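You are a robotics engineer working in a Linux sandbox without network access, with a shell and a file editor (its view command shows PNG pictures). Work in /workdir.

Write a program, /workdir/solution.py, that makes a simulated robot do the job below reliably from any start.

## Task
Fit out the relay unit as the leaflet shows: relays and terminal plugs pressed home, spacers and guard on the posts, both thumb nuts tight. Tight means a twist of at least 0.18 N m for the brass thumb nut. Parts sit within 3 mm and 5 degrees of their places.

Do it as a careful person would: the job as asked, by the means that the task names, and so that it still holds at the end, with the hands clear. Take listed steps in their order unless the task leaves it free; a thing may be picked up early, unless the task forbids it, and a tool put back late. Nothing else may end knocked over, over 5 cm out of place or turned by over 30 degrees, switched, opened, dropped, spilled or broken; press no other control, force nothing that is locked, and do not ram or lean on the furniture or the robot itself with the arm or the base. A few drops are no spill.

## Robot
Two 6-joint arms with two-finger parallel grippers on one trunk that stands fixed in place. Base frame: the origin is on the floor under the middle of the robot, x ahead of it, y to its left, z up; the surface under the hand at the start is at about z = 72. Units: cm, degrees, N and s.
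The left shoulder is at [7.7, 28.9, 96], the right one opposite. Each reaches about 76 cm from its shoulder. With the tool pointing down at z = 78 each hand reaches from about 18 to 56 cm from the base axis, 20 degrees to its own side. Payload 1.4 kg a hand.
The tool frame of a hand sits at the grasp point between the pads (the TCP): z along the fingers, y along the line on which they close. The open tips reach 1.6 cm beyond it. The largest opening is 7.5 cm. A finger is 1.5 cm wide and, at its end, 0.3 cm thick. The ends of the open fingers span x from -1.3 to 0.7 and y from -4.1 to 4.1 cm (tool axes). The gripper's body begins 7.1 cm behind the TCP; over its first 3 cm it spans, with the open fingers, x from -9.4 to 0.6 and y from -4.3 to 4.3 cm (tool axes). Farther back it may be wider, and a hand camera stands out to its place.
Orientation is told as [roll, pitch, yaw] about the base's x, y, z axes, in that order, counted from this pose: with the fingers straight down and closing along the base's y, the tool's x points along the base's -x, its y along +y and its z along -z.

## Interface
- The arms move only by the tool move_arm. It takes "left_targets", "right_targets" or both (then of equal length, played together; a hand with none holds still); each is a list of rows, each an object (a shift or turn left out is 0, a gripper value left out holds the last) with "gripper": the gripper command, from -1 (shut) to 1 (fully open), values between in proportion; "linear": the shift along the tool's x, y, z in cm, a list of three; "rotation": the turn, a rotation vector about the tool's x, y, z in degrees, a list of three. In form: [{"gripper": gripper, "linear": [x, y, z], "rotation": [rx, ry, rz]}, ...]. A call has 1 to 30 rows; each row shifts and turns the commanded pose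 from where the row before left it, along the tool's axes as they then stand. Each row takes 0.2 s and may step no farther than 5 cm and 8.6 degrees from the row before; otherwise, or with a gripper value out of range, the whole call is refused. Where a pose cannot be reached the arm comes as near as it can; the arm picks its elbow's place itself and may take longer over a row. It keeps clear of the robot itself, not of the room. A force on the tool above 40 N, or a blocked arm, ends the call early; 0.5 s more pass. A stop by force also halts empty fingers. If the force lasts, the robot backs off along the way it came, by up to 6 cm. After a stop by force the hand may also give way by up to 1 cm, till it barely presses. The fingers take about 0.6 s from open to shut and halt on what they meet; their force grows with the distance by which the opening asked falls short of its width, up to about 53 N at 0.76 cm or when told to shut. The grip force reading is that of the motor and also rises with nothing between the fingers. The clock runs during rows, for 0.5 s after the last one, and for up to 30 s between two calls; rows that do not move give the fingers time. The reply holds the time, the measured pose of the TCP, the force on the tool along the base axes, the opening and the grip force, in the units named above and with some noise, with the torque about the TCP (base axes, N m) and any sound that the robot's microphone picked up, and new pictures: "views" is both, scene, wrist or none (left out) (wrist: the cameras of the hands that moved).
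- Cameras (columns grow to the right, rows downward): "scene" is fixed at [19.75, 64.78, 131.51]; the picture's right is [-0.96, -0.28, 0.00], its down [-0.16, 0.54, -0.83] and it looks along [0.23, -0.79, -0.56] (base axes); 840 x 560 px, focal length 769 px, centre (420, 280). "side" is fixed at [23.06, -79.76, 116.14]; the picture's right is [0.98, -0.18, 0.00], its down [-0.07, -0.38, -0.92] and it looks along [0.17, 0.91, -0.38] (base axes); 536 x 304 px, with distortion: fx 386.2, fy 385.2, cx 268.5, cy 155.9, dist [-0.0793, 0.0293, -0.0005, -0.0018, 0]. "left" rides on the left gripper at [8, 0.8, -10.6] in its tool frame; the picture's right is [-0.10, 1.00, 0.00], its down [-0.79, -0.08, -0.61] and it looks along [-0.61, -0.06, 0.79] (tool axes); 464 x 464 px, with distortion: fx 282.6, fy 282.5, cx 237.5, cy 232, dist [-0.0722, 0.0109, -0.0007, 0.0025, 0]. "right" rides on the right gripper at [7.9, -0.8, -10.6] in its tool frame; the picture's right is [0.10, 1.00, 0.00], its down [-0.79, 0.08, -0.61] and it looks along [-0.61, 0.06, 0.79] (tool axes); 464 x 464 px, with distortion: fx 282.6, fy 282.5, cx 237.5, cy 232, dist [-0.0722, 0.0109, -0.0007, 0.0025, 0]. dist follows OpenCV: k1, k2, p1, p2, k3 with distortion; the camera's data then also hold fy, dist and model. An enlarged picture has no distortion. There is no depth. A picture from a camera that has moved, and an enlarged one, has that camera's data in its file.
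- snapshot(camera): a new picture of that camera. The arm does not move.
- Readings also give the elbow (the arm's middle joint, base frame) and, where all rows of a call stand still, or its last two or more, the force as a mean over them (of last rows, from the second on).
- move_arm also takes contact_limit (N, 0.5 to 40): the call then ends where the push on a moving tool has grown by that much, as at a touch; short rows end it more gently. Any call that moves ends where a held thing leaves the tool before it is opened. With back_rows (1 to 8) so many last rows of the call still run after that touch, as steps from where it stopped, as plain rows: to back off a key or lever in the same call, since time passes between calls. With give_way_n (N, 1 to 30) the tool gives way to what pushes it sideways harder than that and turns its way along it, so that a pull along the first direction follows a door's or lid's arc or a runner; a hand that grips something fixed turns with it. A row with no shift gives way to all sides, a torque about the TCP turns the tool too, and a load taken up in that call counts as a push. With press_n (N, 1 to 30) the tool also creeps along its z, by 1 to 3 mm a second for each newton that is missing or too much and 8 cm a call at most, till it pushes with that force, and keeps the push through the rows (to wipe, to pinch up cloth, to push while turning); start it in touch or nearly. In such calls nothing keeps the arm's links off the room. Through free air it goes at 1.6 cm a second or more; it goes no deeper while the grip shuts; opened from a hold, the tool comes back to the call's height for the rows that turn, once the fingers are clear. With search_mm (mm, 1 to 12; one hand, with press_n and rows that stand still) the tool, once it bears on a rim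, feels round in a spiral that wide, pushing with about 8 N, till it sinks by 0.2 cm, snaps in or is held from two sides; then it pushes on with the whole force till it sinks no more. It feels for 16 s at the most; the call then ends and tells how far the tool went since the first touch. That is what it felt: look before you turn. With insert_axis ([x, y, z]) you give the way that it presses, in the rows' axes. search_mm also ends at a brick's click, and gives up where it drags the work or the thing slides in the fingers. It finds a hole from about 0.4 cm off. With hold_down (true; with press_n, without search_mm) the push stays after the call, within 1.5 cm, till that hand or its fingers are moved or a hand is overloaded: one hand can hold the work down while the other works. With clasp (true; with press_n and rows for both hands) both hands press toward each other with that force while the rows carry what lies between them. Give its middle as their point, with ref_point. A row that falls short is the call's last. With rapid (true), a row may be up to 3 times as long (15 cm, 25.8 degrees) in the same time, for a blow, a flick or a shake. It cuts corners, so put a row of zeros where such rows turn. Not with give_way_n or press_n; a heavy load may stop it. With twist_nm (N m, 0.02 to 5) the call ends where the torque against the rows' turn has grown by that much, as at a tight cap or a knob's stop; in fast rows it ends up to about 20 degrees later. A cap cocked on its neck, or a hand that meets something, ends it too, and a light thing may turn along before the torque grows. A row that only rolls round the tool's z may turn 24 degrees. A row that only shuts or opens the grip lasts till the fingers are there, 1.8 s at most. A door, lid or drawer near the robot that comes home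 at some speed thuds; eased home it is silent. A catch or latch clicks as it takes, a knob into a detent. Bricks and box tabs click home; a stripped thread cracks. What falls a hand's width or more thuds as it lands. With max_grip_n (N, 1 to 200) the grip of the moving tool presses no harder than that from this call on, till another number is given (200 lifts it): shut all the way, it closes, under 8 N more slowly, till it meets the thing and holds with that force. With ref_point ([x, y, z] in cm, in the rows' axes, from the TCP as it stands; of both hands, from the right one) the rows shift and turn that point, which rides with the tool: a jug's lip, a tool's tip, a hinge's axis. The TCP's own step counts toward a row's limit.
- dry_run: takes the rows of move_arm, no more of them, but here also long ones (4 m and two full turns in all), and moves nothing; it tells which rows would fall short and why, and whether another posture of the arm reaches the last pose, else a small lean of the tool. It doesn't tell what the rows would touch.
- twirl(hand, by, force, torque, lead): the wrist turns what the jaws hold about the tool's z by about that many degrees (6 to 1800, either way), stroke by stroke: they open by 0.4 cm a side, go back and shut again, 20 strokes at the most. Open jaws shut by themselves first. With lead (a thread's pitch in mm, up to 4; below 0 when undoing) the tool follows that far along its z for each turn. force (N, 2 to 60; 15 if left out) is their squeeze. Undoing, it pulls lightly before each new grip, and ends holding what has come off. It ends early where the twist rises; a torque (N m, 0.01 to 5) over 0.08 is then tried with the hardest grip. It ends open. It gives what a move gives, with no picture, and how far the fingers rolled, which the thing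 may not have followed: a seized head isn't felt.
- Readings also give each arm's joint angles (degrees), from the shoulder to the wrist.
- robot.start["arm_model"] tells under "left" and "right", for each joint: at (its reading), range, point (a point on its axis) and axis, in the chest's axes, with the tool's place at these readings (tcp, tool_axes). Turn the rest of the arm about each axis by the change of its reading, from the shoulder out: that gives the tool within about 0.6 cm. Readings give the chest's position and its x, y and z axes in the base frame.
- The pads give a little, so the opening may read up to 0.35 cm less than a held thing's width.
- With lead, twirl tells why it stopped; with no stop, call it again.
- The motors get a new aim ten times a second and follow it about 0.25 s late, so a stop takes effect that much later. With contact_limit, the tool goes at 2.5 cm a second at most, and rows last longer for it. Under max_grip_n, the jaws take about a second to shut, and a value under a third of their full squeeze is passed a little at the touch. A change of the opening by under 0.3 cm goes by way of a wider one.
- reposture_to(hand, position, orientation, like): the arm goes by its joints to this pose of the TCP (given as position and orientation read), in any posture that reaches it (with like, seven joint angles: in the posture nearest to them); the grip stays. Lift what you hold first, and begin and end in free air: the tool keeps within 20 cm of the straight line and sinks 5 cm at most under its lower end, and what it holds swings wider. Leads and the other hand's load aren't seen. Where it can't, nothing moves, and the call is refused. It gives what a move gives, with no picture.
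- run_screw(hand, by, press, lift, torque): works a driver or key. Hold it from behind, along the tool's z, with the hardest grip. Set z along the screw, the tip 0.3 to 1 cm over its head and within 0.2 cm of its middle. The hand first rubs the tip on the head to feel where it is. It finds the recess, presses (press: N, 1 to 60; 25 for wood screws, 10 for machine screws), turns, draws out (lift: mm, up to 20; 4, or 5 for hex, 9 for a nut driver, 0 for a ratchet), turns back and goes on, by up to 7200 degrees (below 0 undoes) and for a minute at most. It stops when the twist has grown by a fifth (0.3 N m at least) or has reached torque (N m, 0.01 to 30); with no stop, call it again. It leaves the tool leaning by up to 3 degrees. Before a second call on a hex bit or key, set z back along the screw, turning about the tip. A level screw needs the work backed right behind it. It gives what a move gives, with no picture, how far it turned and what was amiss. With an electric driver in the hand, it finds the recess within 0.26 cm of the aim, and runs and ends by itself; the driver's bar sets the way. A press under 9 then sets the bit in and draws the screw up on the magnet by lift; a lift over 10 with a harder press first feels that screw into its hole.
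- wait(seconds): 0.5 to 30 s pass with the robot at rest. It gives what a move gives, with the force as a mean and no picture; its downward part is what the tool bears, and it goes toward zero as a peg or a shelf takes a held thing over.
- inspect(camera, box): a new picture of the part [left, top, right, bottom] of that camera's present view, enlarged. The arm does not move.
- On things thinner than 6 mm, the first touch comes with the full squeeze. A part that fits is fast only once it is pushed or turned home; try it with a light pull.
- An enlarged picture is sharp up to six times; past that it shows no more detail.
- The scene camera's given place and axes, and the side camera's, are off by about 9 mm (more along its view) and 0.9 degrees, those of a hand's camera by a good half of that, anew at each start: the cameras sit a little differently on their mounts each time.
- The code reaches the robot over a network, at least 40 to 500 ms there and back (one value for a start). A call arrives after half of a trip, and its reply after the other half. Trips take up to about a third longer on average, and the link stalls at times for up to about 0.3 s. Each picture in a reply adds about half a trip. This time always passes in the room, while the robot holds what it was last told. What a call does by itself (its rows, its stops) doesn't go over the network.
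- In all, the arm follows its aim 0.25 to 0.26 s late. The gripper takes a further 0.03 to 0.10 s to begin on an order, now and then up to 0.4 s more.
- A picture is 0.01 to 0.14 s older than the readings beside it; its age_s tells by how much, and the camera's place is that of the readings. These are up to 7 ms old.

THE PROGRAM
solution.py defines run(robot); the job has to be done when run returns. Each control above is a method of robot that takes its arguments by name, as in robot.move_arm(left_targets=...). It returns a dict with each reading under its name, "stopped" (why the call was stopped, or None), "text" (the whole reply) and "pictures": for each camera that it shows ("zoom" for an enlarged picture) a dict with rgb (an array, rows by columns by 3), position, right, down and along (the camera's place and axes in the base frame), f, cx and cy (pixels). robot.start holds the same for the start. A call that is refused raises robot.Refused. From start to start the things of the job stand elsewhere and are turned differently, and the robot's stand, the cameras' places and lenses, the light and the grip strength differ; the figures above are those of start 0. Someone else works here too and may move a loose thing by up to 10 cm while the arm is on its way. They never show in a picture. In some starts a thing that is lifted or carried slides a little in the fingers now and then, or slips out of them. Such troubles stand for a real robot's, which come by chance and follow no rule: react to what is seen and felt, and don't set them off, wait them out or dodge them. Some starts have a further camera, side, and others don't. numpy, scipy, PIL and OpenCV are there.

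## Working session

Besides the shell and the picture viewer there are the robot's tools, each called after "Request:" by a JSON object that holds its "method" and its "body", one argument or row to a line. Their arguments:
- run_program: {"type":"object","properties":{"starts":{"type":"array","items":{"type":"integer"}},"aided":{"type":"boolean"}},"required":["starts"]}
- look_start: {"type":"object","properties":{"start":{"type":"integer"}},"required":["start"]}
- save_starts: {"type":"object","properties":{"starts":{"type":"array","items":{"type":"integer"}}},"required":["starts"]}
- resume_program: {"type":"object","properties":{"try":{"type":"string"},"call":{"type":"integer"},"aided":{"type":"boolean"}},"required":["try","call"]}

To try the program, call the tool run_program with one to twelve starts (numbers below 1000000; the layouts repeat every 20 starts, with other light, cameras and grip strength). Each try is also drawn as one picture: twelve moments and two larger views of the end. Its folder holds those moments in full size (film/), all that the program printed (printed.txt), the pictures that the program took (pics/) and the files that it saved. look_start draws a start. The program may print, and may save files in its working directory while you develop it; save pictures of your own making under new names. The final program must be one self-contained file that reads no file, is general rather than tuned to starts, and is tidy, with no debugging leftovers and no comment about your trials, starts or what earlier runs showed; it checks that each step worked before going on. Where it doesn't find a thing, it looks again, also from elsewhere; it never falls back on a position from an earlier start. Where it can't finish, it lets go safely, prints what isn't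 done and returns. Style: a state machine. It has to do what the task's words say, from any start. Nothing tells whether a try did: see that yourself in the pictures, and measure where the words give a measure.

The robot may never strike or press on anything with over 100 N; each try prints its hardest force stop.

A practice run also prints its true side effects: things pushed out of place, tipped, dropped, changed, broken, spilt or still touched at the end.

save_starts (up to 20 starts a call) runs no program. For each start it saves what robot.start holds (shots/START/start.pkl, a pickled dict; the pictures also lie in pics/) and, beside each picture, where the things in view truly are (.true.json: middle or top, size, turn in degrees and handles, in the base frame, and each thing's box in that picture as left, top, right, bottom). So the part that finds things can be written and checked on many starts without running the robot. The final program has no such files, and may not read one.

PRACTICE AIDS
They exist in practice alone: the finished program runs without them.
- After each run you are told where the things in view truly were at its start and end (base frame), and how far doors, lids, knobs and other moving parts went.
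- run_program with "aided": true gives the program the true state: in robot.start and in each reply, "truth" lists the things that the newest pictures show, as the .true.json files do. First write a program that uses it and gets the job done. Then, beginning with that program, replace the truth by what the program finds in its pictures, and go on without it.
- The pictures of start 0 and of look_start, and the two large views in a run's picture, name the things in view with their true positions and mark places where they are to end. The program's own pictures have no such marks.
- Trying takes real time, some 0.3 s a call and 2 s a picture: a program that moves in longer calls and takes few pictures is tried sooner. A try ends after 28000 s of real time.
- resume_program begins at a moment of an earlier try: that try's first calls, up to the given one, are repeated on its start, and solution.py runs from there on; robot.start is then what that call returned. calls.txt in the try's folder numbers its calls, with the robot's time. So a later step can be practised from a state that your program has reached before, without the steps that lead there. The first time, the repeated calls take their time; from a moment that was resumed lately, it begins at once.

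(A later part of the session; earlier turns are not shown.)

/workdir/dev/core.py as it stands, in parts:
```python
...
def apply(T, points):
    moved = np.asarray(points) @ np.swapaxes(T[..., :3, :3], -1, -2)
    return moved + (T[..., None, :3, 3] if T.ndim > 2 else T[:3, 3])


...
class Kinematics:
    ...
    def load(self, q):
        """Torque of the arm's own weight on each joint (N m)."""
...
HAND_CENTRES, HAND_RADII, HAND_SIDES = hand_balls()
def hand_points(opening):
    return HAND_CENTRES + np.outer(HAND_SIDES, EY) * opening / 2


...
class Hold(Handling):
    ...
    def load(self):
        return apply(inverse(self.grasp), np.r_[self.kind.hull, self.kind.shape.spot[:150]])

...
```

```bash
cd /workdir; cat src/j_job.py
```

```text
# ------------------------------------------------------------------- the job

State = enum.Enum('State', 'PREPARE SURVEY CHOOSE EXAMINE PICK MAKE_ROOM ROUTE PUT_DOWN INSERT SCREW RECOVER FINISH DONE')


class Job:
    """The state machine. Each state is the method of its name, and returns the next state."""

    SURVEYS = 4
    SETBACKS = 12
    PICKS = 14

    def __init__(self, robot):
        self.bench = Bench(robot)
        self.finder = Finder(self.bench)
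        self.part = self.planner = self.hold = self.target = self.setback = None
        self.leads, self.in_the_way = [], False
        self.progress()

    def progress(self):
        """Each finished step gives the next one fresh patience."""
        self.surveys = self.setbacks = self.picks = 0

    def run(self):
        state = State.PREPARE
        while state is not State.DONE:
            say('##', state.name, self.part and self.part.kind.name, 'clock %.0f' % max(arm.reply['clock'] for arm in self.bench.arms)) or mark(self, state)
            try:
                state = getattr(self, state.name.lower())()
            except (Setback, self.bench.robot.Refused) as setback:
                say('SETBACK', repr(setback))
                self.setback, self.setbacks = setback, self.setbacks + 1
                if state is State.FINISH:
                    break
                state = State.RECOVER if self.setbacks < self.SETBACKS else State.FINISH
        self.report()

    def free_seats(self, kind):
        taken = [part.seat[:3, 3] for part in self.bench.parts if part.seat is not None and part.kind is kind]
        return [seat for seat in kind.seats if all(norm(seat[:3, 3] - place) > 1 for place in taken)]

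    def next_kind(self):
        return next((kind for kind in self.bench.kinds if self.free_seats(kind)), None)

    def loose(self):
        return [part for part in self.bench.parts if part.seat is None]

    def untightened(self):
        return [part for part in self.bench.parts if part.kind.name == 'nut' and part.seat is not None and not part.fast]

    def seat(self, part, seat):
        self.bench.mount(part, seat)
        self.progress()

    # -- states

    def prepare(self):
        bench, views = self.bench, []
        bench.park(bench.arms[1])
        for arm in bench.arms:
            views += bench.calibrate(arm)
        if not bench.find_leaflet(views):
            raise Setback('the leaflet is not seen')
        bench.ready = True
        self.finder.list_parts(views)
        return State.CHOOSE

    def survey(self):
        if self.surveys == self.SURVEYS:
            return State.FINISH
        views = self.finder.survey(self.surveys)
        self.surveys += 1
        self.bench.find_unit(views)
        self.leads = self.finder.leads(self.next_kind(), views) if self.next_kind() else []
        self.finder.list_parts(views)
        return State.CHOOSE

    def choose(self):
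        self.in_the_way, self.hold = False, None
        if self.untightened():
            self.part = self.untightened()[0]
            return State.SCREW
        kind = self.next_kind()
        if kind is None:
            return State.FINISH
        parts = [part for part in self.loose() if part.kind is kind]
        if not parts and self.leads:
            parts = [self.leads.pop(0)]
            self.bench.parts += parts
        if not parts:
            return State.SURVEY
        hand = (self.bench.active or self.bench.arms[0]).tool[:3, 3]
        self.part = min(parts, key=lambda part: norm(part.centre - hand) + 40 * part.troubles)
        return State.EXAMINE

    def examine(self):
        bench, part, kind = self.bench, self.part, self.part.kind
        if not self.finder.examine(part):
            bench.parts.remove(part)
            return State.CHOOSE if self.leads else State.SURVEY
        self.leads = []
        for seat in self.free_seats(kind):
            distance, angle = kind.gap(part.T, bench.place @ seat @ shift(z=kind.stop / 2))
            if distance < 0.4 + kind.stop / 2 and angle < 8 and (part.fast or not kind.snaps):
                self.seat(part, seat)
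                return State.CHOOSE
        return State.PICK

    def pick(self):
        bench, part = self.bench, self.part
        self.picks += 1
        if self.picks > self.PICKS:
            return State.FINISH
        self.planner = Planner(bench, part, [bench.place @ seat for seat in self.free_seats(part.kind)], self.in_the_way)
        choice = self.planner.first_grasp()
        if choice is None:
            return State.MAKE_ROOM
        say('  plan', choice[0].side, 'width %.1f total %.1f' % (choice[2], self.planner.total), 'tool', rotation_vector(part.T @ choice[1] @ pose(POINTING_DOWN)), 'at', part.centre)
        self.hold = Hold(bench, choice[0], part, *choice[1:])
        self.hold.pick()
        return State.ROUTE

    def make_room(self):
        """No grasp is clear: looks at the nearest neighbour, and if that does not help, moves it."""
        part = self.part
        part.troubles += 1
        near = [other for other in self.loose() if other is not part and norm(other.centre - part.centre) < 4 + other.kind.shape.radius + part.kind.shape.radius]
        if not near or self.in_the_way:
            return State.CHOOSE
        rough = [other for other in near if other.rough]
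        for other in rough:
            if not self.finder.examine(other):
                self.bench.parts.remove(other)
        if not rough:
            self.part = min(near, key=lambda other: norm(other.centre - part.centre) + 3 * other.troubles)
            self.in_the_way = True
        return State.PICK

    def route(self):
        hold = self.hold
        self.target, symmetry = self.planner.destination(hold.arm, hold.grasp, hold.width)
        if symmetry is not None:
            hold.grasp, hold.expected = symmetry @ hold.grasp, symmetry @ hold.expected
        say('  route', symmetry is not None, untwist(self.target), 'tool', rotation_vector(self.target @ hold.grasp @ pose(POINTING_DOWN)))
        return State.PUT_DOWN if symmetry is None else State.INSERT

    def put_down(self):
        self.hold.put_down(self.target)
        self.hold = None
        return State.CHOOSE if self.in_the_way else State.EXAMINE

    def insert(self):
        seat = inverse(self.bench.place) @ self.target
        self.hold.insert(seat)
        if not self.hold.seated(seat):
            return State.EXAMINE
        self.seat(self.part, seat)
        return State.CHOOSE

    def screw(self):
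        Screwing(self.bench, self.part).screw()
        self.part.fast = True
        self.progress()
        return State.CHOOSE

    def recover(self):
        """Gets the hand clear, sets down what it holds, and looks again."""
        bench, hold = self.bench, self.hold
        if not bench.ready:
            return State.PREPARE
        if self.part:
            self.part.troubles += 1
        if hold and hold.holding and not self.part.fast:
            hold.withdraw()
            self.target = self.planner.parking(hold.arm, hold.grasp, hold.width)
            self.hold.put_down(self.target)
        elif hold and hold.shut and not hold.holding:
            bench.parts.remove(self.part)
            self.hold = None
            bench.back_off()
            return State.SURVEY
        else:
            bench.back_off()
        self.hold = None
        return State.SURVEY if getattr(self.setback, 'survey', False) else State.CHOOSE

    def finish(self):
        bench, hold = self.bench, self.hold
        if hold and hold.holding and not self.part.fast:
            hold.withdraw()
            hold.put_down(self.planner.parking(hold.arm, hold.grasp, hold.width))
        bench.back_off()
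        for arm in bench.arms:
            bench.park(arm)
        return State.DONE

    def report(self):
        missing = ['%d %s not fitted' % (len(self.free_seats(kind)), kind.name) for kind in self.bench.kinds if self.free_seats(kind)]
        missing += ['a nut is not tight' for _ in self.untightened()]
        print('Not done: ' + ', '.join(missing) if missing else 'The relay unit is fitted out.')


def run(robot):
    Job(robot).run()
```

```bash
cd /workdir/dev; cat rp.py t16.py t20.py show.py; cat st.py pk.py r1.py; ls ../runs | tail -30; df -h /workdir | tail -1
```

```text
"offline: restore checkpoints, serve logged pictures"
import sys,os,re,glob,pickle,time
G={'__name__':'sol'};os.makedirs('/tmp/rp',exist_ok=True);here=os.getcwd();src=open('core.py').read()+open('hook.py').read();os.chdir('/tmp/rp');exec(src,G);os.chdir(here)
globals().update({k:v for k,v in G.items() if not k.startswith('__')})
OUT=[]
G['say']=lambda *a:OUT.append(' '.join(map(str,a)))
def load(run):
    out=[]
    with open(f'{run}/log.pkl','rb') as f:
        while True:
            try: out.append(pickle.load(f))
            except EOFError: return out
def view_of(l):
    v=View(dict(rgb=cv2.imdecode(l['png'],1),f=l['f'],cx=l['c'][0]+.5,cy=l['c'][1]+.5),l['T'],l['grey']);v.n=l['n'];v.obstruct(finger_shape(l['width']),l['tool']);return v
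def serve(arm,P,ns):
    ns=list(ns);arm.q,arm.width=P[ns[0]]['q'],P[ns[0]]['width']
    arm.look=lambda *a:view_of(P[ns.pop(0)])
def job_of(run,n):
    job=pickle.load(open(f'{run}/cp{n}.pkl','rb'))[1][0];b=job.bench
    new={k.name:k for k in list_kinds()}
    for k in b.kinds: k.__dict__.update(new[k.name].__dict__)
    b.unit,b.panel,b.fixture=unit_shape(),leaflet_shape(),unit_shape(True)
    for p in b.parts:
        if p.seat is not None: b.mount(p,p.seat)
    return job
def sections(run):
    sec=[]
    for l in open(run+'/out.txt'):
        if l.startswith('## '): sec.append([l.strip(),None,[]])
        elif l.startswith('checkpoint'): sec[-1][1]=int(l.split()[1])
        else: sec[-1][2].append(l.rstrip())
    return sec
from dv import *
exec(open('truth.py').read())
import sys
kinds=list_kinds();print([len(k.grasps) for k in kinds])
class R: pass
def lean(T): return -np.arcsin(T[2,0])/RAD
def yaw(T): return np.arctan2(-T[0,1],T[1,1])/RAD
for n in map(int,sys.argv[1:]):
    r=R();r.start=pickle.load(open(f'../shots/{n}/start.pkl','rb'));b=Bench(r);O,b.parts,b.leaflet=truth_parts(truth_things(n),kinds)
    for a in b.arms: a.calibration.origin=O
    print('layout',n)
    for k in kinds:
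        for seat in k.seats:
            p=[p for p in b.parts if p.kind is k and p.seat is None][0];t=time.time();s=f'{k.name} {p.centre} tilt {p.tilt}:'
            for it in range(4):
                pl=Planner(b,p,[seat]);g=pl.first_grasp()
                if g is None: s+=' NONE';break
                T,S=pl.destination(*g);fin=S is not None;A,B=p.T@g[1],T@(S if fin else np.eye(4))@g[1];s+=f' | {pl.total:.1f} {g[0].side[0]} w{g[2]:.1f} ({yaw(A):.0f},{lean(A):.0f})->({yaw(B):.0f},{lean(B):.0f})';p.T=T
                if fin: break
                s+=f' at {T[:2,3]}'
            p.T=p.seat=seat;print(s,'%.1fs'%(time.time()-t))
from dv import *
exec(open('truth.py').read())
import sys
kinds=list_kinds()
class R: pass
def lean(T): return -np.arcsin(T[...,2,0])/RAD
def yaw(T): return np.arctan2(-T[...,0,1],T[...,1,1])/RAD
for n,name,at in ((1,'relay',(8.9,2.2)),(8,'nut',(7.7,-16.3))):
    r=R();r.start=pickle.load(open(f'../shots/{n}/start.pkl','rb'));b=Bench(r);O,b.parts,b.leaflet=truth_parts(truth_things(n),kinds)
    for a in b.arms: a.calibration.origin=O
    p=[p for p in b.parts if p.kind.name==name and norm(p.centre[:2]-at)<1][0];k=p.kind
    print(n,name,p.centre,'leaflet',b.leaflet[:3,3],'zaxis',p.T[:3,2])
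    sp=b.space(p)
    for extra in (0,90,180,270):
        T=pose(p=p.centre)@turn(EZ,extra)@pose(p=-p.centre)@p.T
        for a in b.arms:
            tools=T@k.grasps
            ok=(-tools[:,2,2]>0.3)&(abs(tools[:,2,1])<0.7)
            tl=tools[ok];w=k.widths[ok]
            room=np.minimum(a.reach(tl),a.reach(shift(z=3)@tl))
            clear=np.array([min(sp.clearance(a,t[None],ww+g)[0] for g in (0,.9)) for t,ww in zip(tl,w)])
            s=np.minimum((room-2.5)/10,clear-0.1);o=np.argsort(-s)[:3]
            print(extra,a.side,' | '.join('yaw %.0f lean %.0f w %.1f room %.1f clear %.2f'%(yaw(tl[i]),lean(tl[i]),w[i],room[i],clear[i]) for i in o))
from dv import *
import sys
run=glob.glob('../runs/'+sys.argv[1])[0];want=[]
for a in sys.argv[2].split(','):
    want+=list(range(int(a.split('-')[0]),int(a.split('-')[-1])+1))
P={l['n']:l for l in load(run) if 'png' in l};want=[n for n in want if n in P]
cols=int(sys.argv[3]) if len(sys.argv)>3 else min(4,len(want));size=int(sys.argv[4]) if len(sys.argv)>4 else 400
sheet([cv2.imdecode(P[n]['png'],1)[:,:,::-1].copy() for n in want],cols,size,labels=want)
"list stopped moves"
from rp import *
for run in sorted(glob.glob('../runs/'+sys.argv[1])):
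    L=load(run);S=[l for l in L if l['kind']=='start'][0]['start'];K={s:Kinematics(S,s) for s in('left','right')}
    for l in L:
        if l['kind']=='move' and not l['ok'] and 'twist_nm' not in l['options']:
            k=K[l['side']];T=k.tool(l['q']);G_=k.tool(l['goal'])
            print(run[-3:],l['side'],'t%.0f'%l['clock'],len(l['rows']),'q',l['q'],'goal',l['goal'],'at',T[:3,3],'to',G_[:3,3],'F',l['F'])
print(k.low,k.high)
import sys,re,glob
for run in sorted(glob.glob('/workdir/runs/'+sys.argv[1])):
    kind=None;line=''
    for l in open(run+'/out.txt'):
        l=l.rstrip()
        if l.startswith('## '):
            if line: print(line);line=''
            kind=l.split(' clock')[0][3:]
            on=kind.startswith('INSERT') and re.search(sys.argv[2],kind)
            if on: print(run[-10:],kind)
        elif kind and on:
            if l.startswith(' peck'):
                if line: print(line)
                line=' '+l[6:];first=True
            elif l.startswith('  push'):
                m=re.match(r'  push (\S+) .*F \[(\S+) (\S+) (\S+)\]',l);line+=f' >{float(m[1]):.1f} F{float(m[4]):.0f}'+('!' if 'heard' in l else '')
            elif l.startswith('  measured') and line:
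                v=l.split('[')[1].rstrip(']').split();line+=' ('+' '.join(v[:3])+(' t%.1f'%((float(v[3])**2+float(v[4])**2)**.5))+')'
            elif l.startswith('SETB'): line+=' '+l[17:]
from rp import *
run=glob.glob('../runs/'+sys.argv[1])[0];P={l['n']:l for l in load(run) if l['kind']=='pic'}
for i,(title,cp,lines) in enumerate(sections(run)):
    if not re.search('INSERT ('+sys.argv[2]+')',title): continue
    if len(sys.argv)>3 and str(cp) not in sys.argv[3:]: continue
    job=job_of(run,cp);h=job.hold;seat=inverse(job.bench.place)@job.target;print(title,cp);pushed=False
    for j,l in enumerate(lines):
        if l.startswith('  push'): pushed=l.split()[1]
        if l.startswith('  unit') and j+2<len(lines) and lines[j+2].startswith('  measured'):
            n=int(l.split()[-1])
            if pushed or j<1:
                serve(h.arm,P,[n,n+1]);OUT.clear();t=time.process_time()
                try: h.measure(seat)
                except Setback as e: print(e)
                f=lambda L:'u'+re.search(r'sup (\S+)',L[0])[1]+' h'+re.search(r'sup (\S+)',L[1])[1]+' '+L[2][11:]
                if len(OUT)>2: print(n,f'{str(pushed):6s}',f(lines[j:j+3]),' -> ',f(OUT),'%.1fs'%(time.process_time()-t))
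            pushed=False
010_start108
010_start109
010_start110
010_start111
010_start112
010_start114
011_start0
011_start2
012_start19
012_start2
013_start13
013_start2
014_start3
014_start5
014_start6
015_start5
016_start5
017_start0
017_start5
019_start121
019_start122
019_start123
019_start124
019_start126
019_start128
019_start131
019_start134
019_start135
019_start138
020_start3
/dev/vda        252G  7.3G   74G   9% /
```

```bash
cd /workdir; python3 - <<'P'
import json,glob
for n in (3,):
    f=glob.glob(f'shots/{n}/pics/*scene*.true.json')[0]
    d=json.load(open(f))
    for t in (d if isinstance(d,list) else d.get('things',d)): print(t)
P
cat runs/019_start121/out.txt | grep -v option | head -150
```

```text
{'name': 'white spacer', 'centre': [25.5, 9.0, 74.4], 'size': [1.4, 1.4, 4.9], 'yaw': -120.0, 'tilt': 0, 'foot_top_z': [72.0, 76.9], 'box': [361, 241, 373, 276]}
{'name': 'white spacer', 'centre': [42.8, 10.6, 75.3], 'size': [1.4, 1.4, 4.9], 'yaw': -60.0, 'tilt': 0, 'foot_top_z': [72.9, 77.8], 'box': [479, 213, 489, 247]}
{'name': 'relay guard', 'centre': [32.5, -22.3, 74.6], 'size': [16.0, 3.8, 1.1], 'yaw': -89.0, 'tilt': 0, 'foot_top_z': [74.1, 75.2], 'box': [448, 363, 532, 488]}
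{'name': 'yellow relay', 'centre': [55.1, 10.6, 73.3], 'size': [2.1, 2.7, 4.2], 'yaw': -75.0, 'tilt': 90, 'foot_top_z': [72.0, 74.7], 'box': [552, 217, 580, 244]}
{'name': 'yellow relay', 'centre': [41.2, -21.4, 75.0], 'size': [2.1, 2.7, 4.2], 'yaw': -98.0, 'tilt': 0, 'foot_top_z': [72.9, 77.1], 'box': [546, 379, 579, 418]}
{'name': 'yellow relay', 'centre': [48.1, -20.9, 75.0], 'size': [2.1, 2.7, 4.2], 'yaw': 46.0, 'tilt': 0, 'foot_top_z': [72.9, 77.1], 'box': [602, 362, 637, 405]}
{'name': 'orange terminal plug', 'centre': [25.0, 3.1, 72.7], 'size': [2.1, 1.5, 2.0], 'yaw': -108.0, 'tilt': 90, 'foot_top_z': [72.0, 73.5], 'box': [363, 286, 381, 305]}
{'name': 'green terminal plug', 'centre': [24.3, -15.1, 73.0], 'size': [2.9, 1.5, 2.0], 'yaw': -14.0, 'tilt': 0, 'foot_top_z': [72.0, 74.0], 'box': [381, 386, 408, 408]}
{'name': 'blue terminal plug', 'centre': [27.1, -27.5, 73.9], 'size': [3.8, 1.5, 2.0], 'yaw': 139.0, 'tilt': 0, 'foot_top_z': [72.9, 74.9], 'box': [428, 459, 470, 497]}
{'name': 'brass thumb nut', 'centre': [39.4, -32.3, 72.6], 'size': [2.6, 2.6, 1.3], 'yaw': 170.0, 'tilt': 0, 'foot_top_z': [72.0, 73.3], 'box': [571, 486, 598, 514]}
{'name': 'brass thumb nut', 'centre': [31.9, -7.5, 73.5], 'size': [2.6, 2.6, 1.3], 'yaw': 143.0, 'tilt': 0, 'foot_top_z': [72.9, 74.2], 'box': [434, 326, 455, 346]}
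{'name': 'relay unit', 'centre': [43.7, -5.3, 76.7], 'size': [17.0, 10.6, 7.7], 'yaw': -90.0, 'tilt': 0, 'foot_top_z': [72.9, 80.6], 'box': [470, 248, 597, 366]}
{'name': 'relay unit leaflet', 'centre': [61.4, -12.4, 86.5], 'size': [42.0, 13.6, 29.0], 'yaw': -91.0, 'tilt': 0, 'foot_top_z': [72.0, 101.0], 'box': [570, 42, 840, 483]}
## PREPARE None clock 0
pic 0 right unit [-0.56 3.88 0.04 1.30 0.38 2.37] sup 0.93 match 0.66 seen 885 surprise 1.3 cpu 0.06
pic 1 right unit [-0.05 -0.09 -0.03 -0.03 0.15 -0.11] sup 0.93 match 0.65 seen 957 surprise 0.8 cpu 0.13
pic 2 right unit [0.29 -0.03 0.14 0.10 -0.15 -0.15] sup 0.85 match 0.61 seen 782 surprise 1.8 cpu 0.13
pic 3 right unit [0.05 -0.29 -0.08 -0.24 -0.15 -0.10] sup 0.97 match 0.62 seen 1010 surprise 1.8 cpu 0.15
pic 4 right unit [0.14 0.06 -0.05 0.10 0.14 0.04] sup 0.92 match 0.70 seen 850 surprise 0.9 cpu 0.12
pic 5 right unit [0.36 -0.31 0.05 -0.50 -0.09 -0.07] sup 0.92 match 0.74 seen 794 surprise 2.4 cpu 0.12
pic 6 right unit [0.15 -0.01 -0.01 -0.09 -0.10 0.06] sup 0.97 match 0.67 seen 886 surprise 1.3 cpu 0.12
mount True [-0.34 0.10 -0.07 0.21 -0.19 0.08] x [0.07 0.71 -0.01 0.33 -1.27 2.66 0.00 0.06 0.20 0.49 0.16 0.00 -0.15 -2.53 -0.78 0.13 -0.85 0.28]
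pic 7 left unit [0.81 3.64 -0.05 0.97 0.14 1.52] sup 0.93 match 0.66 seen 941 surprise 1.0 cpu 0.05
pic 8 left unit [-0.07 0.09 -0.04 0.14 0.09 -0.01] sup 0.93 match 0.67 seen 1008 surprise 0.8 cpu 0.12
pic 9 left unit [0.15 0.22 -0.04 0.06 -0.04 0.10] sup 0.90 match 0.64 seen 868 surprise 1.2 cpu 0.12
pic 10 left unit [0.02 0.14 -0.10 0.16 -0.05 0.10] sup 0.95 match 0.72 seen 1009 surprise 1.2 cpu 0.13
pic 11 left unit [0.12 -0.33 -0.07 -0.31 0.05 -0.08] sup 0.94 match 0.69 seen 873 surprise 2.1 cpu 0.12
pic 12 left unit [-0.03 -0.09 -0.18 0.13 0.00 -0.09] sup 0.90 match 0.72 seen 822 surprise 2.0 cpu 0.12
pic 13 left unit [0.30 0.06 -0.00 0.06 -0.03 0.02] sup 0.97 match 0.71 seen 852 surprise 2.4 cpu 0.11
mount True [-0.04 -0.05 -0.16 0.55 -0.24 -0.18] x [-0.04 0.68 0.04 -0.95 -0.06 1.90 -0.00 0.06 0.20 0.56 -0.12 -0.00 -0.73 -3.02 -0.78 -0.33 -1.04 0.10]
leaflet [11.53 -2.51 -1.96 -0.00 -0.01 -0.01] sup 0.72 match 0.55
spots guard 0.93 [-11.50 -7.00 -0.70] -0.10 [-24.70 -3.00 -0.50]
spots relay 0.48 [-0.80 -14.30 0.90] 0.39 [9.00 2.20 -0.90] 0.34 [-16.20 10.30 1.00] -0.17 [-2.60 -26.20 -1.40] -0.24 [8.60 -27.10 -0.90]
spots relay 0.39 [9.00 2.20 -0.90] 0.34 [-16.20 10.30 1.00] -0.17 [-2.60 -26.20 -1.40] -0.24 [8.60 -27.10 -0.90]
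spots relay 0.34 [-16.20 10.30 1.00] -0.17 [-2.60 -26.20 -1.40] -0.24 [8.60 -27.10 -0.90]
spots orange plug 0.62 [-18.90 -1.00 -1.20]
spots green plug 0.42 [2.90 13.60 -0.00]
spots blue plug 0.34 [-5.60 13.90 0.10]
spots nut 0.51 [-2.00 -26.20 -1.40] 0.37 [9.70 -27.70 -1.30]
spots nut 0.37 [9.70 -27.70 -1.30]
spots spacer 0.75 [-19.50 -7.40 0.50] 0.32 [-17.40 23.10 -1.00] 0.05 [17.10 -31.80 0.40] 0.04 [-8.90 24.90 0.30] 0.47 [-17.60 20.90 1.50] 0.08 [15.00 24.60 -1.40] 0.08 [17.10 24.50 -1.40] 0.08 [19.00 24.50 -1.30]
spots spacer 0.32 [-17.40 23.10 -1.00] 0.05 [17.10 -31.80 0.40] 0.04 [-8.90 24.90 0.30] 0.47 [-17.60 20.90 1.50] 0.08 [15.00 24.60 -1.40] 0.08 [17.10 24.50 -1.40] 0.08 [19.00 24.50 -1.30]
## CHOOSE None clock 46
checkpoint 30 CHOOSE
## EXAMINE relay clock 46
examine relay [14, 15] [-0.94 -14.30 -0.51 -0.10 0.12 -41.07] sup 0.93 match 0.74 lead 0.67
## PICK relay clock 65
  plan right width 2.1 total 0.6 tool [-7.17 -19.13 -40.64] at [-0.94 -14.30 1.03]
  pick fit [0.07 -0.01 -0.17 0.20 -0.13 0.20] sup 0.98 match 0.80 pic 16
  at grasp [0.00 -0.04 0.08 -0.03 -0.15 0.04]
  closed 2.04 2.1
  in hand [-0.06 -0.00 0.00 0.25 0.57 0.06] sup 0.93 match 0.78 | wide [-0.07 -0.00 0.01 0.25 0.61 0.07] sup 0.92 match 0.79 pic 17
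## ROUTE relay clock 76
  route True [1.80 0.00 1.00 0.00 0.00 0.00] tool [0.24 -20.63 0.11]
## INSERT relay clock 76
checkpoint 44 INSERT
  unit [0.06 -0.10 0.11] [-0.04 0.08 0.09] sup 0.95 match 0.72 seen 863 pic 18
  in hand [-0.00 -0.00 0.12 0.08 -0.12 0.07] sup 0.93 match 0.72 | wide [-0.01 -0.00 0.13 0.07 -0.06 0.07] sup 0.92 match 0.73 pic 19
  measured [-0.03 0.08 3.23 0.26 -0.70 0.24]
  unit [-0.02 0.02 0.05] [-0.04 0.07 -0.07] sup 0.95 match 0.71 seen 919 pic 20
  in hand [0.00 -0.00 0.11 0.13 -0.17 0.06] sup 0.91 match 0.68 | wide [-0.01 -0.00 0.12 0.13 -0.14 0.07] sup 0.91 match 0.68 pic 21
  measured [0.04 0.12 1.78 -0.19 -0.27 0.16]
 peck [0.00 0.00]
  unit [-0.04 0.04 0.08] [0.01 0.10 -0.12] sup 0.95 match 0.72 seen 910 pic 22
  in hand [0.00 -0.00 0.11 0.17 -0.19 0.10] sup 0.95 match 0.77 | wide [-0.00 -0.00 0.12 0.18 -0.14 0.12] sup 0.95 match 0.77 pic 23
  measured [-0.06 0.02 1.13 0.01 0.08 -0.15]
  push -0.10 [-0.02 -0.02 0.67 0.02 -0.01 -0.05] F [0.70 0.70 2.50] M [-0.07 0.08 -0.06] w 2.04 
  unit [-0.07 0.06 0.08] [0.01 0.08 -0.06] sup 0.97 match 0.71 seen 903 pic 24
  in hand [0.01 -0.00 0.09 0.14 -0.28 0.07] sup 0.96 match 0.79 | wide [0.01 -0.00 0.10 0.14 -0.25 0.09] sup 0.96 match 0.79 pic 25
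  measured [-0.05 -0.00 0.67 0.04 -0.08 -0.07]
  push -1.00 [0.02 -0.01 0.47 0.05 -0.19 -0.17] F [1.00 1.30 5.80] M [-0.04 0.08 -0.06] w 2.04 
  push -1.55 [-0.00 -0.02 0.40 0.14 -0.18 -0.14] F [0.00 0.30 6.80] M [-0.07 0.08 -0.10] w 2.04 
  push -1.95 [0.00 -0.03 0.35 0.15 -0.28 -0.14] F [-0.70 -0.70 8.70] M [-0.09 0.10 -0.05] w 2.04 
  unit [-0.06 0.09 0.19] [-0.02 0.11 -0.13] sup 0.97 match 0.72 seen 900 pic 26
  in hand [0.00 -0.00 0.10 0.08 -0.30 0.11] sup 0.93 match 0.82 | wide [-0.00 -0.00 0.11 0.07 -0.30 0.14] sup 0.92 match 0.82 pic 27
  measured [-0.04 -0.00 0.45 0.23 -0.33 -0.09]
  push -2.85 [0.00 0.02 0.32 0.23 -0.33 -0.09] F [-1.30 1.00 11.60] M [-0.10 0.14 -0.11] w 2.04 
  push -3.75 [0.02 0.03 -0.02 0.34 -0.53 -0.06] F [-7.00 -4.00 12.50] M [-0.02 0.09 -0.14] w 2.04  heard: snap
  unit [-0.10 0.09 -0.01] [0.02 0.05 -0.17] sup 0.96 match 0.71 seen 892 pic 28
  in hand [0.08 -0.02 0.01 0.22 0.22 -0.00] sup 0.95 match 0.80 | wide [0.09 -0.02 -0.01 0.22 0.14 0.02] sup 0.91 match 0.79 pic 29
  measured [-0.17 -0.03 0.13 0.23 -0.05 -0.02]
  unit [-0.09 0.06 0.00] [0.02 0.03 -0.08] sup 0.94 match 0.73 seen 883 pic 30
  seated [-0.02 0.00 0.06 0.40 -0.57 -0.26] sup 0.92 match 0.82 pic 31
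## CHOOSE relay clock 108
checkpoint 74 CHOOSE
## EXAMINE relay clock 108
examine relay [32, 33] [7.53 2.30 -1.13 70.35 67.68 67.78] sup 0.85 match 0.64 lead 0.13
## PICK relay clock 113
  plan left width 2.7 total 16.2 tool [-0.56 -30.00 -2.07] at [8.90 2.25 -0.91]
  pick fit [-0.15 -0.33 -0.15 -0.35 0.45 0.15] sup 0.86 match 0.75 pic 34
  at grasp [0.05 -0.02 -0.00 -0.08 0.11 -0.03]
  closed 2.64 2.7
  in hand [-0.09 0.00 -0.04 -0.13 0.08 -0.16] sup 0.85 match 0.35 | wide [-0.09 -0.00 -0.04 -0.13 0.07 -0.16] sup 0.85 match 0.35 pic 35
## ROUTE relay clock 139
  route False [-12.86 14.95 -0.01 29.58 110.40 110.40] tool [15.75 -27.46 58.35]
## PUT_DOWN relay clock 139
## EXAMINE relay clock 155
examine relay [36, 37] [-13.04 15.30 -0.26 30.05 110.83 109.41] sup 0.83 match 0.84 lead 0.22
## PICK relay clock 165
  plan left width 2.7 total 8.9 tool [-20.74 36.28 56.99] at [-12.34 16.48 -0.01]
  pick fit [-0.33 0.05 0.01 -0.27 0.51 -0.17] sup 0.93 match 0.86 pic 38
  at grasp [-0.02 -0.15 -0.02 0.11 0.03 0.11]
  closed 2.64 2.7
  in hand [0.14 -0.01 0.09 -0.14 0.65 -0.06] sup 0.92 match 0.80 | wide [0.13 -0.01 0.09 -0.13 0.68 -0.05] sup 0.93 match 0.80 pic 39
## ROUTE relay clock 182
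  route False [-12.17 16.14 -0.34 0.00 0.00 120.00] tool [13.07 -49.16 27.92]
## PUT_DOWN relay clock 182
## EXAMINE relay clock 197
examine relay [40, 41] [-12.10 16.46 -0.61 -0.31 0.42 119.92] sup 0.93 match 0.73 lead 1.71
## PICK relay clock 205
  plan left width 2.7 total 1.4 tool [7.83 -29.31 29.23] at [-12.10 16.47 1.03]
  pick fit [-0.05 0.11 -0.31 -0.23 -0.05 -0.07] sup 0.91 match 0.84 pic 42
  at grasp [-0.00 -0.04 -0.05 0.10 -0.00 0.13]
  closed 2.64 2.7
  in hand [-0.06 -0.01 -0.00 -0.11 0.06 -0.12] sup 0.83 match 0.83 | wide [-0.07 -0.01 -0.00 -0.11 0.07 -0.11] sup 0.83 match 0.83 pic 43
## ROUTE relay clock 220
  route True [1.80 3.70 1.00 0.00 0.00 0.00] tool [-23.63 -23.51 -87.89]
## INSERT relay clock 220
checkpoint 130 INSERT
  unit [-0.09 -0.04 0.05] [-0.24 0.05 -0.04] sup 0.95 match 0.72 seen 1032 pic 44
  in hand [-0.06 -0.01 -0.01 -0.08 0.16 -0.15] sup 0.81 match 0.75 | wide [-0.06 -0.01 -0.01 -0.08 0.17 -0.15] sup 0.81 match 0.75 pic 45
  measured [0.03 0.09 7.38 0.91 0.00 0.42]
  unit [-0.15 -0.02 0.12] [-0.40 0.37 0.05] sup 0.91 match 0.65 seen 955 pic 46
  in hand [-0.04 -0.01 -0.03 -0.14 0.15 -0.24] sup 0.82 match 0.72 | wide [-0.04 -0.01 -0.03 -0.14 0.15 -0.24] sup 0.82 match 0.72 pic 47
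  measured [-0.06 0.09 1.65 0.34 -0.20 0.03]
 peck [0.00 0.00]
  unit [-0.20 -0.05 0.07] [-0.41 0.33 0.11] sup 0.91 match 0.66 seen 955 pic 48
  in hand [-0.05 -0.01 -0.03 -0.06 0.18 -0.21] sup 0.78 match 0.72 | wide [-0.05 -0.01 -0.03 -0.07 0.19 -0.21] sup 0.78 match 0.72 pic 49
  measured [0.00 -0.08 1.21 -0.23 0.04 -0.10]
  push -0.10 [-0.04 0.01 0.56 -0.12 -0.14 -0.10] F [0.90 0.50 3.10] M [0.10 -0.01 0.03] w 2.64 
  unit [-0.15 0.00 0.12] [-0.41 0.38 0.03] sup 0.92 match 0.71 seen 929 pic 50
  in hand [-0.03 -0.01 -0.05 -0.16 0.07 -0.27] sup 0.82 match 0.73 | wide [-0.03 -0.01 -0.05 -0.17 0.07 -0.28] sup 0.82 match 0.73 pic 51
  measured [0.01 0.07 0.63 -0.24 -0.24 0.08]
  push -1.00 [-0.02 -0.06 0.53 -0.24 -0.15 0.03] F [-2.90 1.00 6.00] M [0.11 -0.01 -0.02] w 2.64 
  push -1.50 [-0.04 -0.06 0.47 -0.24 -0.24 0.08] F [-1.10 0.70 7.50] M [0.10 0.09 -0.02] w 2.64 
  push -1.90 [-0.04 -0.09 0.40 -0.34 -0.16 0.03] F [-1.90 1.90 7.50] M [0.11 0.12 -0.02] w 2.64 
  push -2.30 [-0.07 -0.12 0.29 -0.75 -0.09 0.07] F [-1.50 2.80 8.90] M [0.09 0.12 -0.08] w 2.64 
  unit [-0.07 0.12 0.22] [-0.35 0.40 -0.15] sup 0.92 match 0.70 seen 897 pic 52
  in hand [-0.03 -0.01 -0.06 -0.15 -0.04 -0.35] sup 0.81 match 0.75 | wide [-0.02 -0.01 -0.06 -0.16 -0.05 -0.37] sup 0.81 match 0.76 pic 53
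  measured [0.01 0.08 0.40 -0.91 -0.07 0.32]
  push -3.20 [-0.00 -0.06 0.04 -0.91 -0.07 0.32] F [-4.20 3.70 11.50] M [0.11 0.02 -0.18] w 2.64  heard: snap
  unit [-0.09 0.16 0.05] [-0.45 0.33 -0.15] sup 0.88 match 0.71 seen 986 pic 54
  in hand [-0.03 -0.01 -0.05 0.00 -0.06 -0.19] sup 0.77 match 0.75 | wide [-0.03 -0.01 -0.06 0.01 -0.07 -0.19] sup 0.77 match 0.75 pic 55
  measured [0.01 0.08 0.06 -0.93 0.05 0.09]
  unit [-0.15 0.03 0.06] [-0.42 0.32 -0.01] sup 0.89 match 0.71 seen 1047 pic 56
  seated [0.01 0.09 0.07 -0.86 0.27 0.04] sup 0.88 match 0.83 pic 57
## CHOOSE relay clock 253
checkpoint 160 CHOOSE
## EXAMINE relay clock 253
examine relay [58, 59] [-15.96 10.26 -0.55 -0.43 -0.10 -30.82] sup 0.96 match 0.76 lead 1.75
## PICK relay clock 261
  plan left width 2.7 total 1.6 tool [-31.50 -17.89 -117.57] at [-15.96 10.27 1.03]
  pick fit [0.26 0.09 -0.19 -0.83 -0.25 0.30] sup 0.88 match 0.83 pic 60
  at grasp [-0.12 0.10 -0.09 -0.38 0.03 0.02]
  closed 2.64 2.7
  in hand [-0.09 -0.00 0.03 -0.04 0.11 -0.04] sup 0.86 match 0.79 | wide [-0.09 -0.00 0.04 -0.04 0.12 -0.03] sup 0.86 match 0.79 pic 61
## ROUTE relay clock 278
  route True [1.80 -3.70 1.00 0.00 0.00 0.00] tool [-23.62 -23.56 -87.78]
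## INSERT relay clock 278
checkpoint 173 INSERT
  unit [-0.07 0.10 0.10] [-0.16 0.30 -0.01] sup 0.93 match 0.71 seen 521 pic 62
  in hand [0.05 -0.01 0.40 -0.21 2.00 -0.15] sup 0.83 match 0.78 | wide [0.03 -0.01 0.42 -0.19 2.16 -0.10] sup 0.84 match 0.79 pic 63
  measured [-0.22 0.16 6.83 2.37 -0.12 0.05]
```

```bash
cd /workdir/dev; cat dv.py truth.py; python3 - <<'P'
from dv import *
D=pickle.load(open('/tmp/dry.pkl','rb'))
print(len(D),D[0])
P
grep -n "in hand" ../runs/019_start128/out.txt | awk '{print}' | sed -n 1,30p | cut -c1-170
```

```text
from core import *
import pickle,time,json,glob
np.set_printoptions(precision=2,suppress=True,linewidth=220,formatter={'float':lambda x:f'{x:.2f}'})
def draw(shape,view,T,im=None,col=(0,0,255),k=1):
    if im is None: im=cv2.resize(view.rgb[:,:,::-1],None,fx=k,fy=k,interpolation=cv2.INTER_CUBIC)
    o=Outline(shape,[view],T)
    if o.views:
        for u in (view.pixels(apply(T,o.points))+0.5)*k: cv2.rectangle(im,(int(u[0]),int(u[1])),(int(u[0])+1,int(u[1])+1),col,-1)
    return im
def sheet(ims,cols,size,out='/workdir/view/a.png',labels=None):
    ims=[cv2.resize(i,(size,int(size*i.shape[0]/i.shape[1])),interpolation=cv2.INTER_AREA) for i in ims]
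    for i,l in zip(ims,labels or []):
        for n,t in enumerate(str(l).split('\n')): cv2.putText(i,t,(2,12+13*n),0,0.42,(0,0,0),3);cv2.putText(i,t,(2,12+13*n),0,0.42,(255,255,255),1)
    h=max(i.shape[0] for i in ims);ims=[np.pad(i,((0,h-i.shape[0]),(0,0),(0,0))) for i in ims]
    while len(ims)%cols: ims.append(ims[0]*0)
    cv2.imwrite(out,np.vstack([np.hstack(ims[i:i+cols]) for i in range(0,len(ims),cols)]))
def camera_pose(p): return pose(Rotation.from_matrix(np.array([p['right'],p['down'],p['along']]).T).as_matrix(),p['position'])
def read_pose(r,side): return pose(Rotation.from_euler('xyz',r[side+'_orientation'],degrees=True).as_matrix()@POINTING_DOWN,r[side+'_position'])
def load(run):
    out=[]
    with open(f'{run}/log.pkl','rb') as f:
        while True:
            try: out.append(pickle.load(f))
            except EOFError: return out
def view_of(l,T=None):
    v=View(dict(rgb=cv2.imdecode(l['png'],1),f=l['f'],cx=l['c'][0]+.5,cy=l['c'][1]+.5),l['T'] if T is None else T,l['grey']);v.n=l['n'];return v
def truth_things(n):
    import json,glob
    out={}
    for f in glob.glob(f'/workdir/shots/{n%20}/pics/*.true.json'):
        d=json.load(open(f))
        for t in [v for v in d.values() if isinstance(v,list) and v and isinstance(v[0],dict)][0]: out[t['name'],tuple(t['centre'])]=t
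    return list(out.values())
KNAME={'yellow relay':'relay','orange terminal plug':'orange plug','green terminal plug':'green plug','blue terminal plug':'blue plug','white spacer':'spacer','relay guard':'guard','brass thumb nut':'nut'}
def truth_parts(things,kinds):
    U=[t for t in things if t['name']=='relay unit'][0]['centre'];O=np.array([U[0],U[1],73.96]);K={k.name:k for k in kinds};out=[]
    for t in things:
        if t['name'] in KNAME:
            k=K[KNAME[t['name']]];R=rotation(EZ*(t['yaw']+90))@rotation(EY*t['tilt']);c=k.shape.centre
            p=Part(k,pose(R,np.array(t['centre'])-O-R@c));p.tilt=t['tilt'];out.append(p)
    lf=[t for t in things if 'leaflet' in t['name']][0]
    return O,out,pose(p=np.r_[np.array(lf['centre'][:2])-O[:2],TABLE_Z])@turn(EZ,lf['yaw']+90)@shift(x=-6.6)
400 (array([[-0.64, -0.70, 0.33, 14.00],
       [-0.62, 0.72, 0.32, 5.10],
       [-0.45, 0.00, -0.89, 90.34],
       [0.00, 0.00, 0.00, 1.00]]), 0, '')
39:  in hand [-0.02 -0.01 -0.02 -0.31 -0.12 -0.03] sup 0.90 match 0.69 | wide [-0.02 -0.01 -0.03 -0.28 0.08 -0.03] sup 0.90 match 0.69 pic 17
45:  in hand [-0.02 -0.01 -0.03 -0.23 0.33 -0.10] sup 0.87 match 0.67 | wide [-0.02 -0.01 -0.03 -0.23 0.35 -0.09] sup 0.87 match 0.67 pic 19
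48:  in hand [-0.02 -0.01 -0.03 -0.17 0.24 -0.05] sup 0.87 match 0.72 | wide [-0.02 -0.01 -0.03 -0.17 0.25 -0.05] sup 0.87 match 0.72 pic 21
52:  in hand [-0.03 -0.01 -0.02 -0.26 0.44 -0.13] sup 0.89 match 0.76 | wide [-0.03 -0.01 -0.02 -0.25 0.46 -0.13] sup 0.89 match 0.76 pic 23
56:  in hand [-0.03 -0.01 -0.02 -0.19 0.69 -0.12] sup 0.88 match 0.74 | wide [-0.03 -0.01 -0.02 -0.19 0.70 -0.12] sup 0.88 match 0.74 pic 25
63:  in hand [-0.04 -0.01 -0.02 -0.22 0.86 -0.15] sup 0.86 match 0.77 | wide [-0.04 -0.01 -0.02 -0.22 0.88 -0.15] sup 0.86 match 0.77 pic 27
68:  in hand [-0.03 -0.00 -0.03 -0.01 1.05 -0.05] sup 0.90 match 0.85 | wide [-0.04 -0.01 -0.05 -0.00 1.67 -0.04] sup 0.87 match 0.86 pic 29
81:  in hand [0.03 -0.00 -0.07 -0.13 -0.15 0.31] sup 0.89 match 0.71 | wide [0.03 -0.00 -0.07 -0.15 -0.18 0.29] sup 0.89 match 0.71 pic 35
87:  in hand [0.10 -0.00 0.11 -0.16 0.61 0.17] sup 0.90 match 0.72 | wide [0.11 -0.00 0.12 -0.15 0.29 0.16] sup 0.90 match 0.71 pic 37
90:  in hand [0.11 -0.01 0.10 -0.23 0.30 0.06] sup 0.87 match 0.67 | wide [0.11 -0.01 0.10 -0.23 0.30 0.05] sup 0.87 match 0.67 pic 39
94:  in hand [0.11 -0.01 0.10 -0.25 0.29 0.03] sup 0.88 match 0.68 | wide [0.11 -0.01 0.10 -0.25 0.29 0.02] sup 0.88 match 0.68 pic 41
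98:  in hand [0.10 -0.01 0.09 -0.32 1.13 0.08] sup 0.91 match 0.78 | wide [0.10 -0.01 0.09 -0.33 1.21 0.07] sup 0.91 match 0.78 pic 43
103:  in hand [0.10 -0.01 0.09 -0.31 1.26 0.09] sup 0.87 match 0.68 | wide [0.10 -0.01 0.09 -0.32 1.30 0.08] sup 0.85 match 0.68 pic 45
108:  in hand [0.09 -0.01 0.09 -0.33 1.47 0.09] sup 0.88 match 0.76 | wide [0.13 -0.01 0.04 -0.14 2.09 0.12] sup 0.83 match 0.75 pic 47
121:  in hand [0.13 -0.01 0.27 0.01 1.49 -0.08] sup 0.85 match 0.86 | wide [0.11 -0.02 0.32 -0.21 1.28 -0.22] sup 0.77 match 0.87 pic 53
127:  in hand [0.16 0.00 0.26 0.19 0.40 -0.08] sup 0.74 match 0.83 | wide [0.11 -0.02 0.33 -0.12 1.12 -0.28] sup 0.77 match 0.85 pic 55
130:  in hand [0.14 0.01 0.20 -0.01 2.31 -0.37] sup 0.71 match 0.80 | wide [0.13 0.01 0.22 0.05 2.61 -0.28] sup 0.72 match 0.80 pic 57
134:  in hand [0.16 0.00 0.20 -0.09 1.69 -0.30] sup 0.80 match 0.79 | wide [0.14 0.01 0.23 0.07 1.83 -0.20] sup 0.81 match 0.79 pic 59
138:  in hand [0.15 0.01 0.21 0.08 1.76 -0.43] sup 0.85 match 0.79 | wide [0.15 0.01 0.23 0.20 1.60 -0.29] sup 0.85 match 0.79 pic 61
144:  in hand [0.22 -0.00 0.12 0.13 0.13 0.07] sup 0.62 match 0.77 | wide [-0.44 -0.02 1.00 -0.02 17.22 -0.21] sup 0.80 match 0.89 pic 63
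155:  in hand [0.04 0.01 0.11 0.08 -0.47 -0.19] sup 0.39 match -0.02 | wide [-0.20 -0.04 -0.89 0.20 12.08 -0.02] sup 0.62 match 0.20 pic 65
```

```bash
cd /workdir/dev; python3 - <<'P'
from dv import *
D=pickle.load(open('/tmp/dry.pkl','rb'))
rows=[]
for T,hit,why in D:
    P=apply(T,hand_points(7.5))
    lim=np.interp(P[:,2],(88,92),(16.9,15.6))
    c=(P[:,0]-lim-HAND_RADII).min()
    rows.append((c,hit,T[2,3],T[1,3],'body' in why))
R=np.array(rows,float)
b=R[R[:,4]>0];print(len(b),'clearance at hits: pct',np.percentile(b[:,0],[0,10,50,90,99,100]))
print(b[np.argsort(-b[:,0])[:10]])
print(set(w[:50] for _,_,w in D).__len__(), [w for _,_,w in D if w][:3])
P
cat exp7.py
```

```text
337 clearance at hits: pct [-15.79 -7.19 -2.02 -0.79 -0.35 -0.14]
[[-0.14 1.00 73.43 4.78 1.00]
 [-0.27 1.00 73.00 -19.99 1.00]
 [-0.33 1.00 73.58 -11.92 1.00]
 [-0.33 1.00 76.31 -25.57 1.00]
 [-0.37 1.00 74.57 -12.86 1.00]
 [-0.39 1.00 84.21 -22.40 1.00]
 [-0.45 1.00 79.40 -13.18 1.00]
 [-0.49 1.00 75.81 -6.19 1.00]
 [-0.49 1.00 80.93 -18.80 1.00]
 [-0.51 1.00 77.01 -8.45 1.00]]
2 ["the arm would meet the robot's body", "the arm would meet the robot's body", "the arm would meet the robot's body"]
def run(robot):
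    arm=Arm(robot,'right');k=arm.kinematics;rng=np.random.default_rng(0);out=[]
    T0=k.tool(arm.q)
    def rows(poses):
        r=[];A=T0
        for B in poses:
            m=untwist(inverse(A)@B);r.append({'linear':m[:3].tolist(),'rotation':m[3:].tolist()});A=B
        return r
    while len(out)<400:
        y,z,yaw,lean=rng.uniform(-38,15),rng.uniform(73,92),rng.uniform(-150,170),rng.uniform(-35,50)
        xs=np.arange(38,13,-1.0)
        P=np.array([tool_pose((x,y,z),yaw,lean) for x in xs]);q=k.joints(P);ok=k.room(q)>3
        n=len(ok) if ok.all() else ok.argmin()
        if n<12: continue
        P=P[:n];way=k.tool(np.linspace(arm.q,q[0],6)[1:-1])
        try: r=robot.dry_run(right_targets=rows(list(way)+list(P)))
        except robot.Refused as e: print('refused',e);r={'text':'refused'}
        out.append((P,r['text']))
        if len(out)<5: print(y,z,yaw,lean,n,list(r),r['text'])
    pickle.dump((robot.start['arm_model'],robot.start['chest position'],out),open('dry.pkl','wb'))
```

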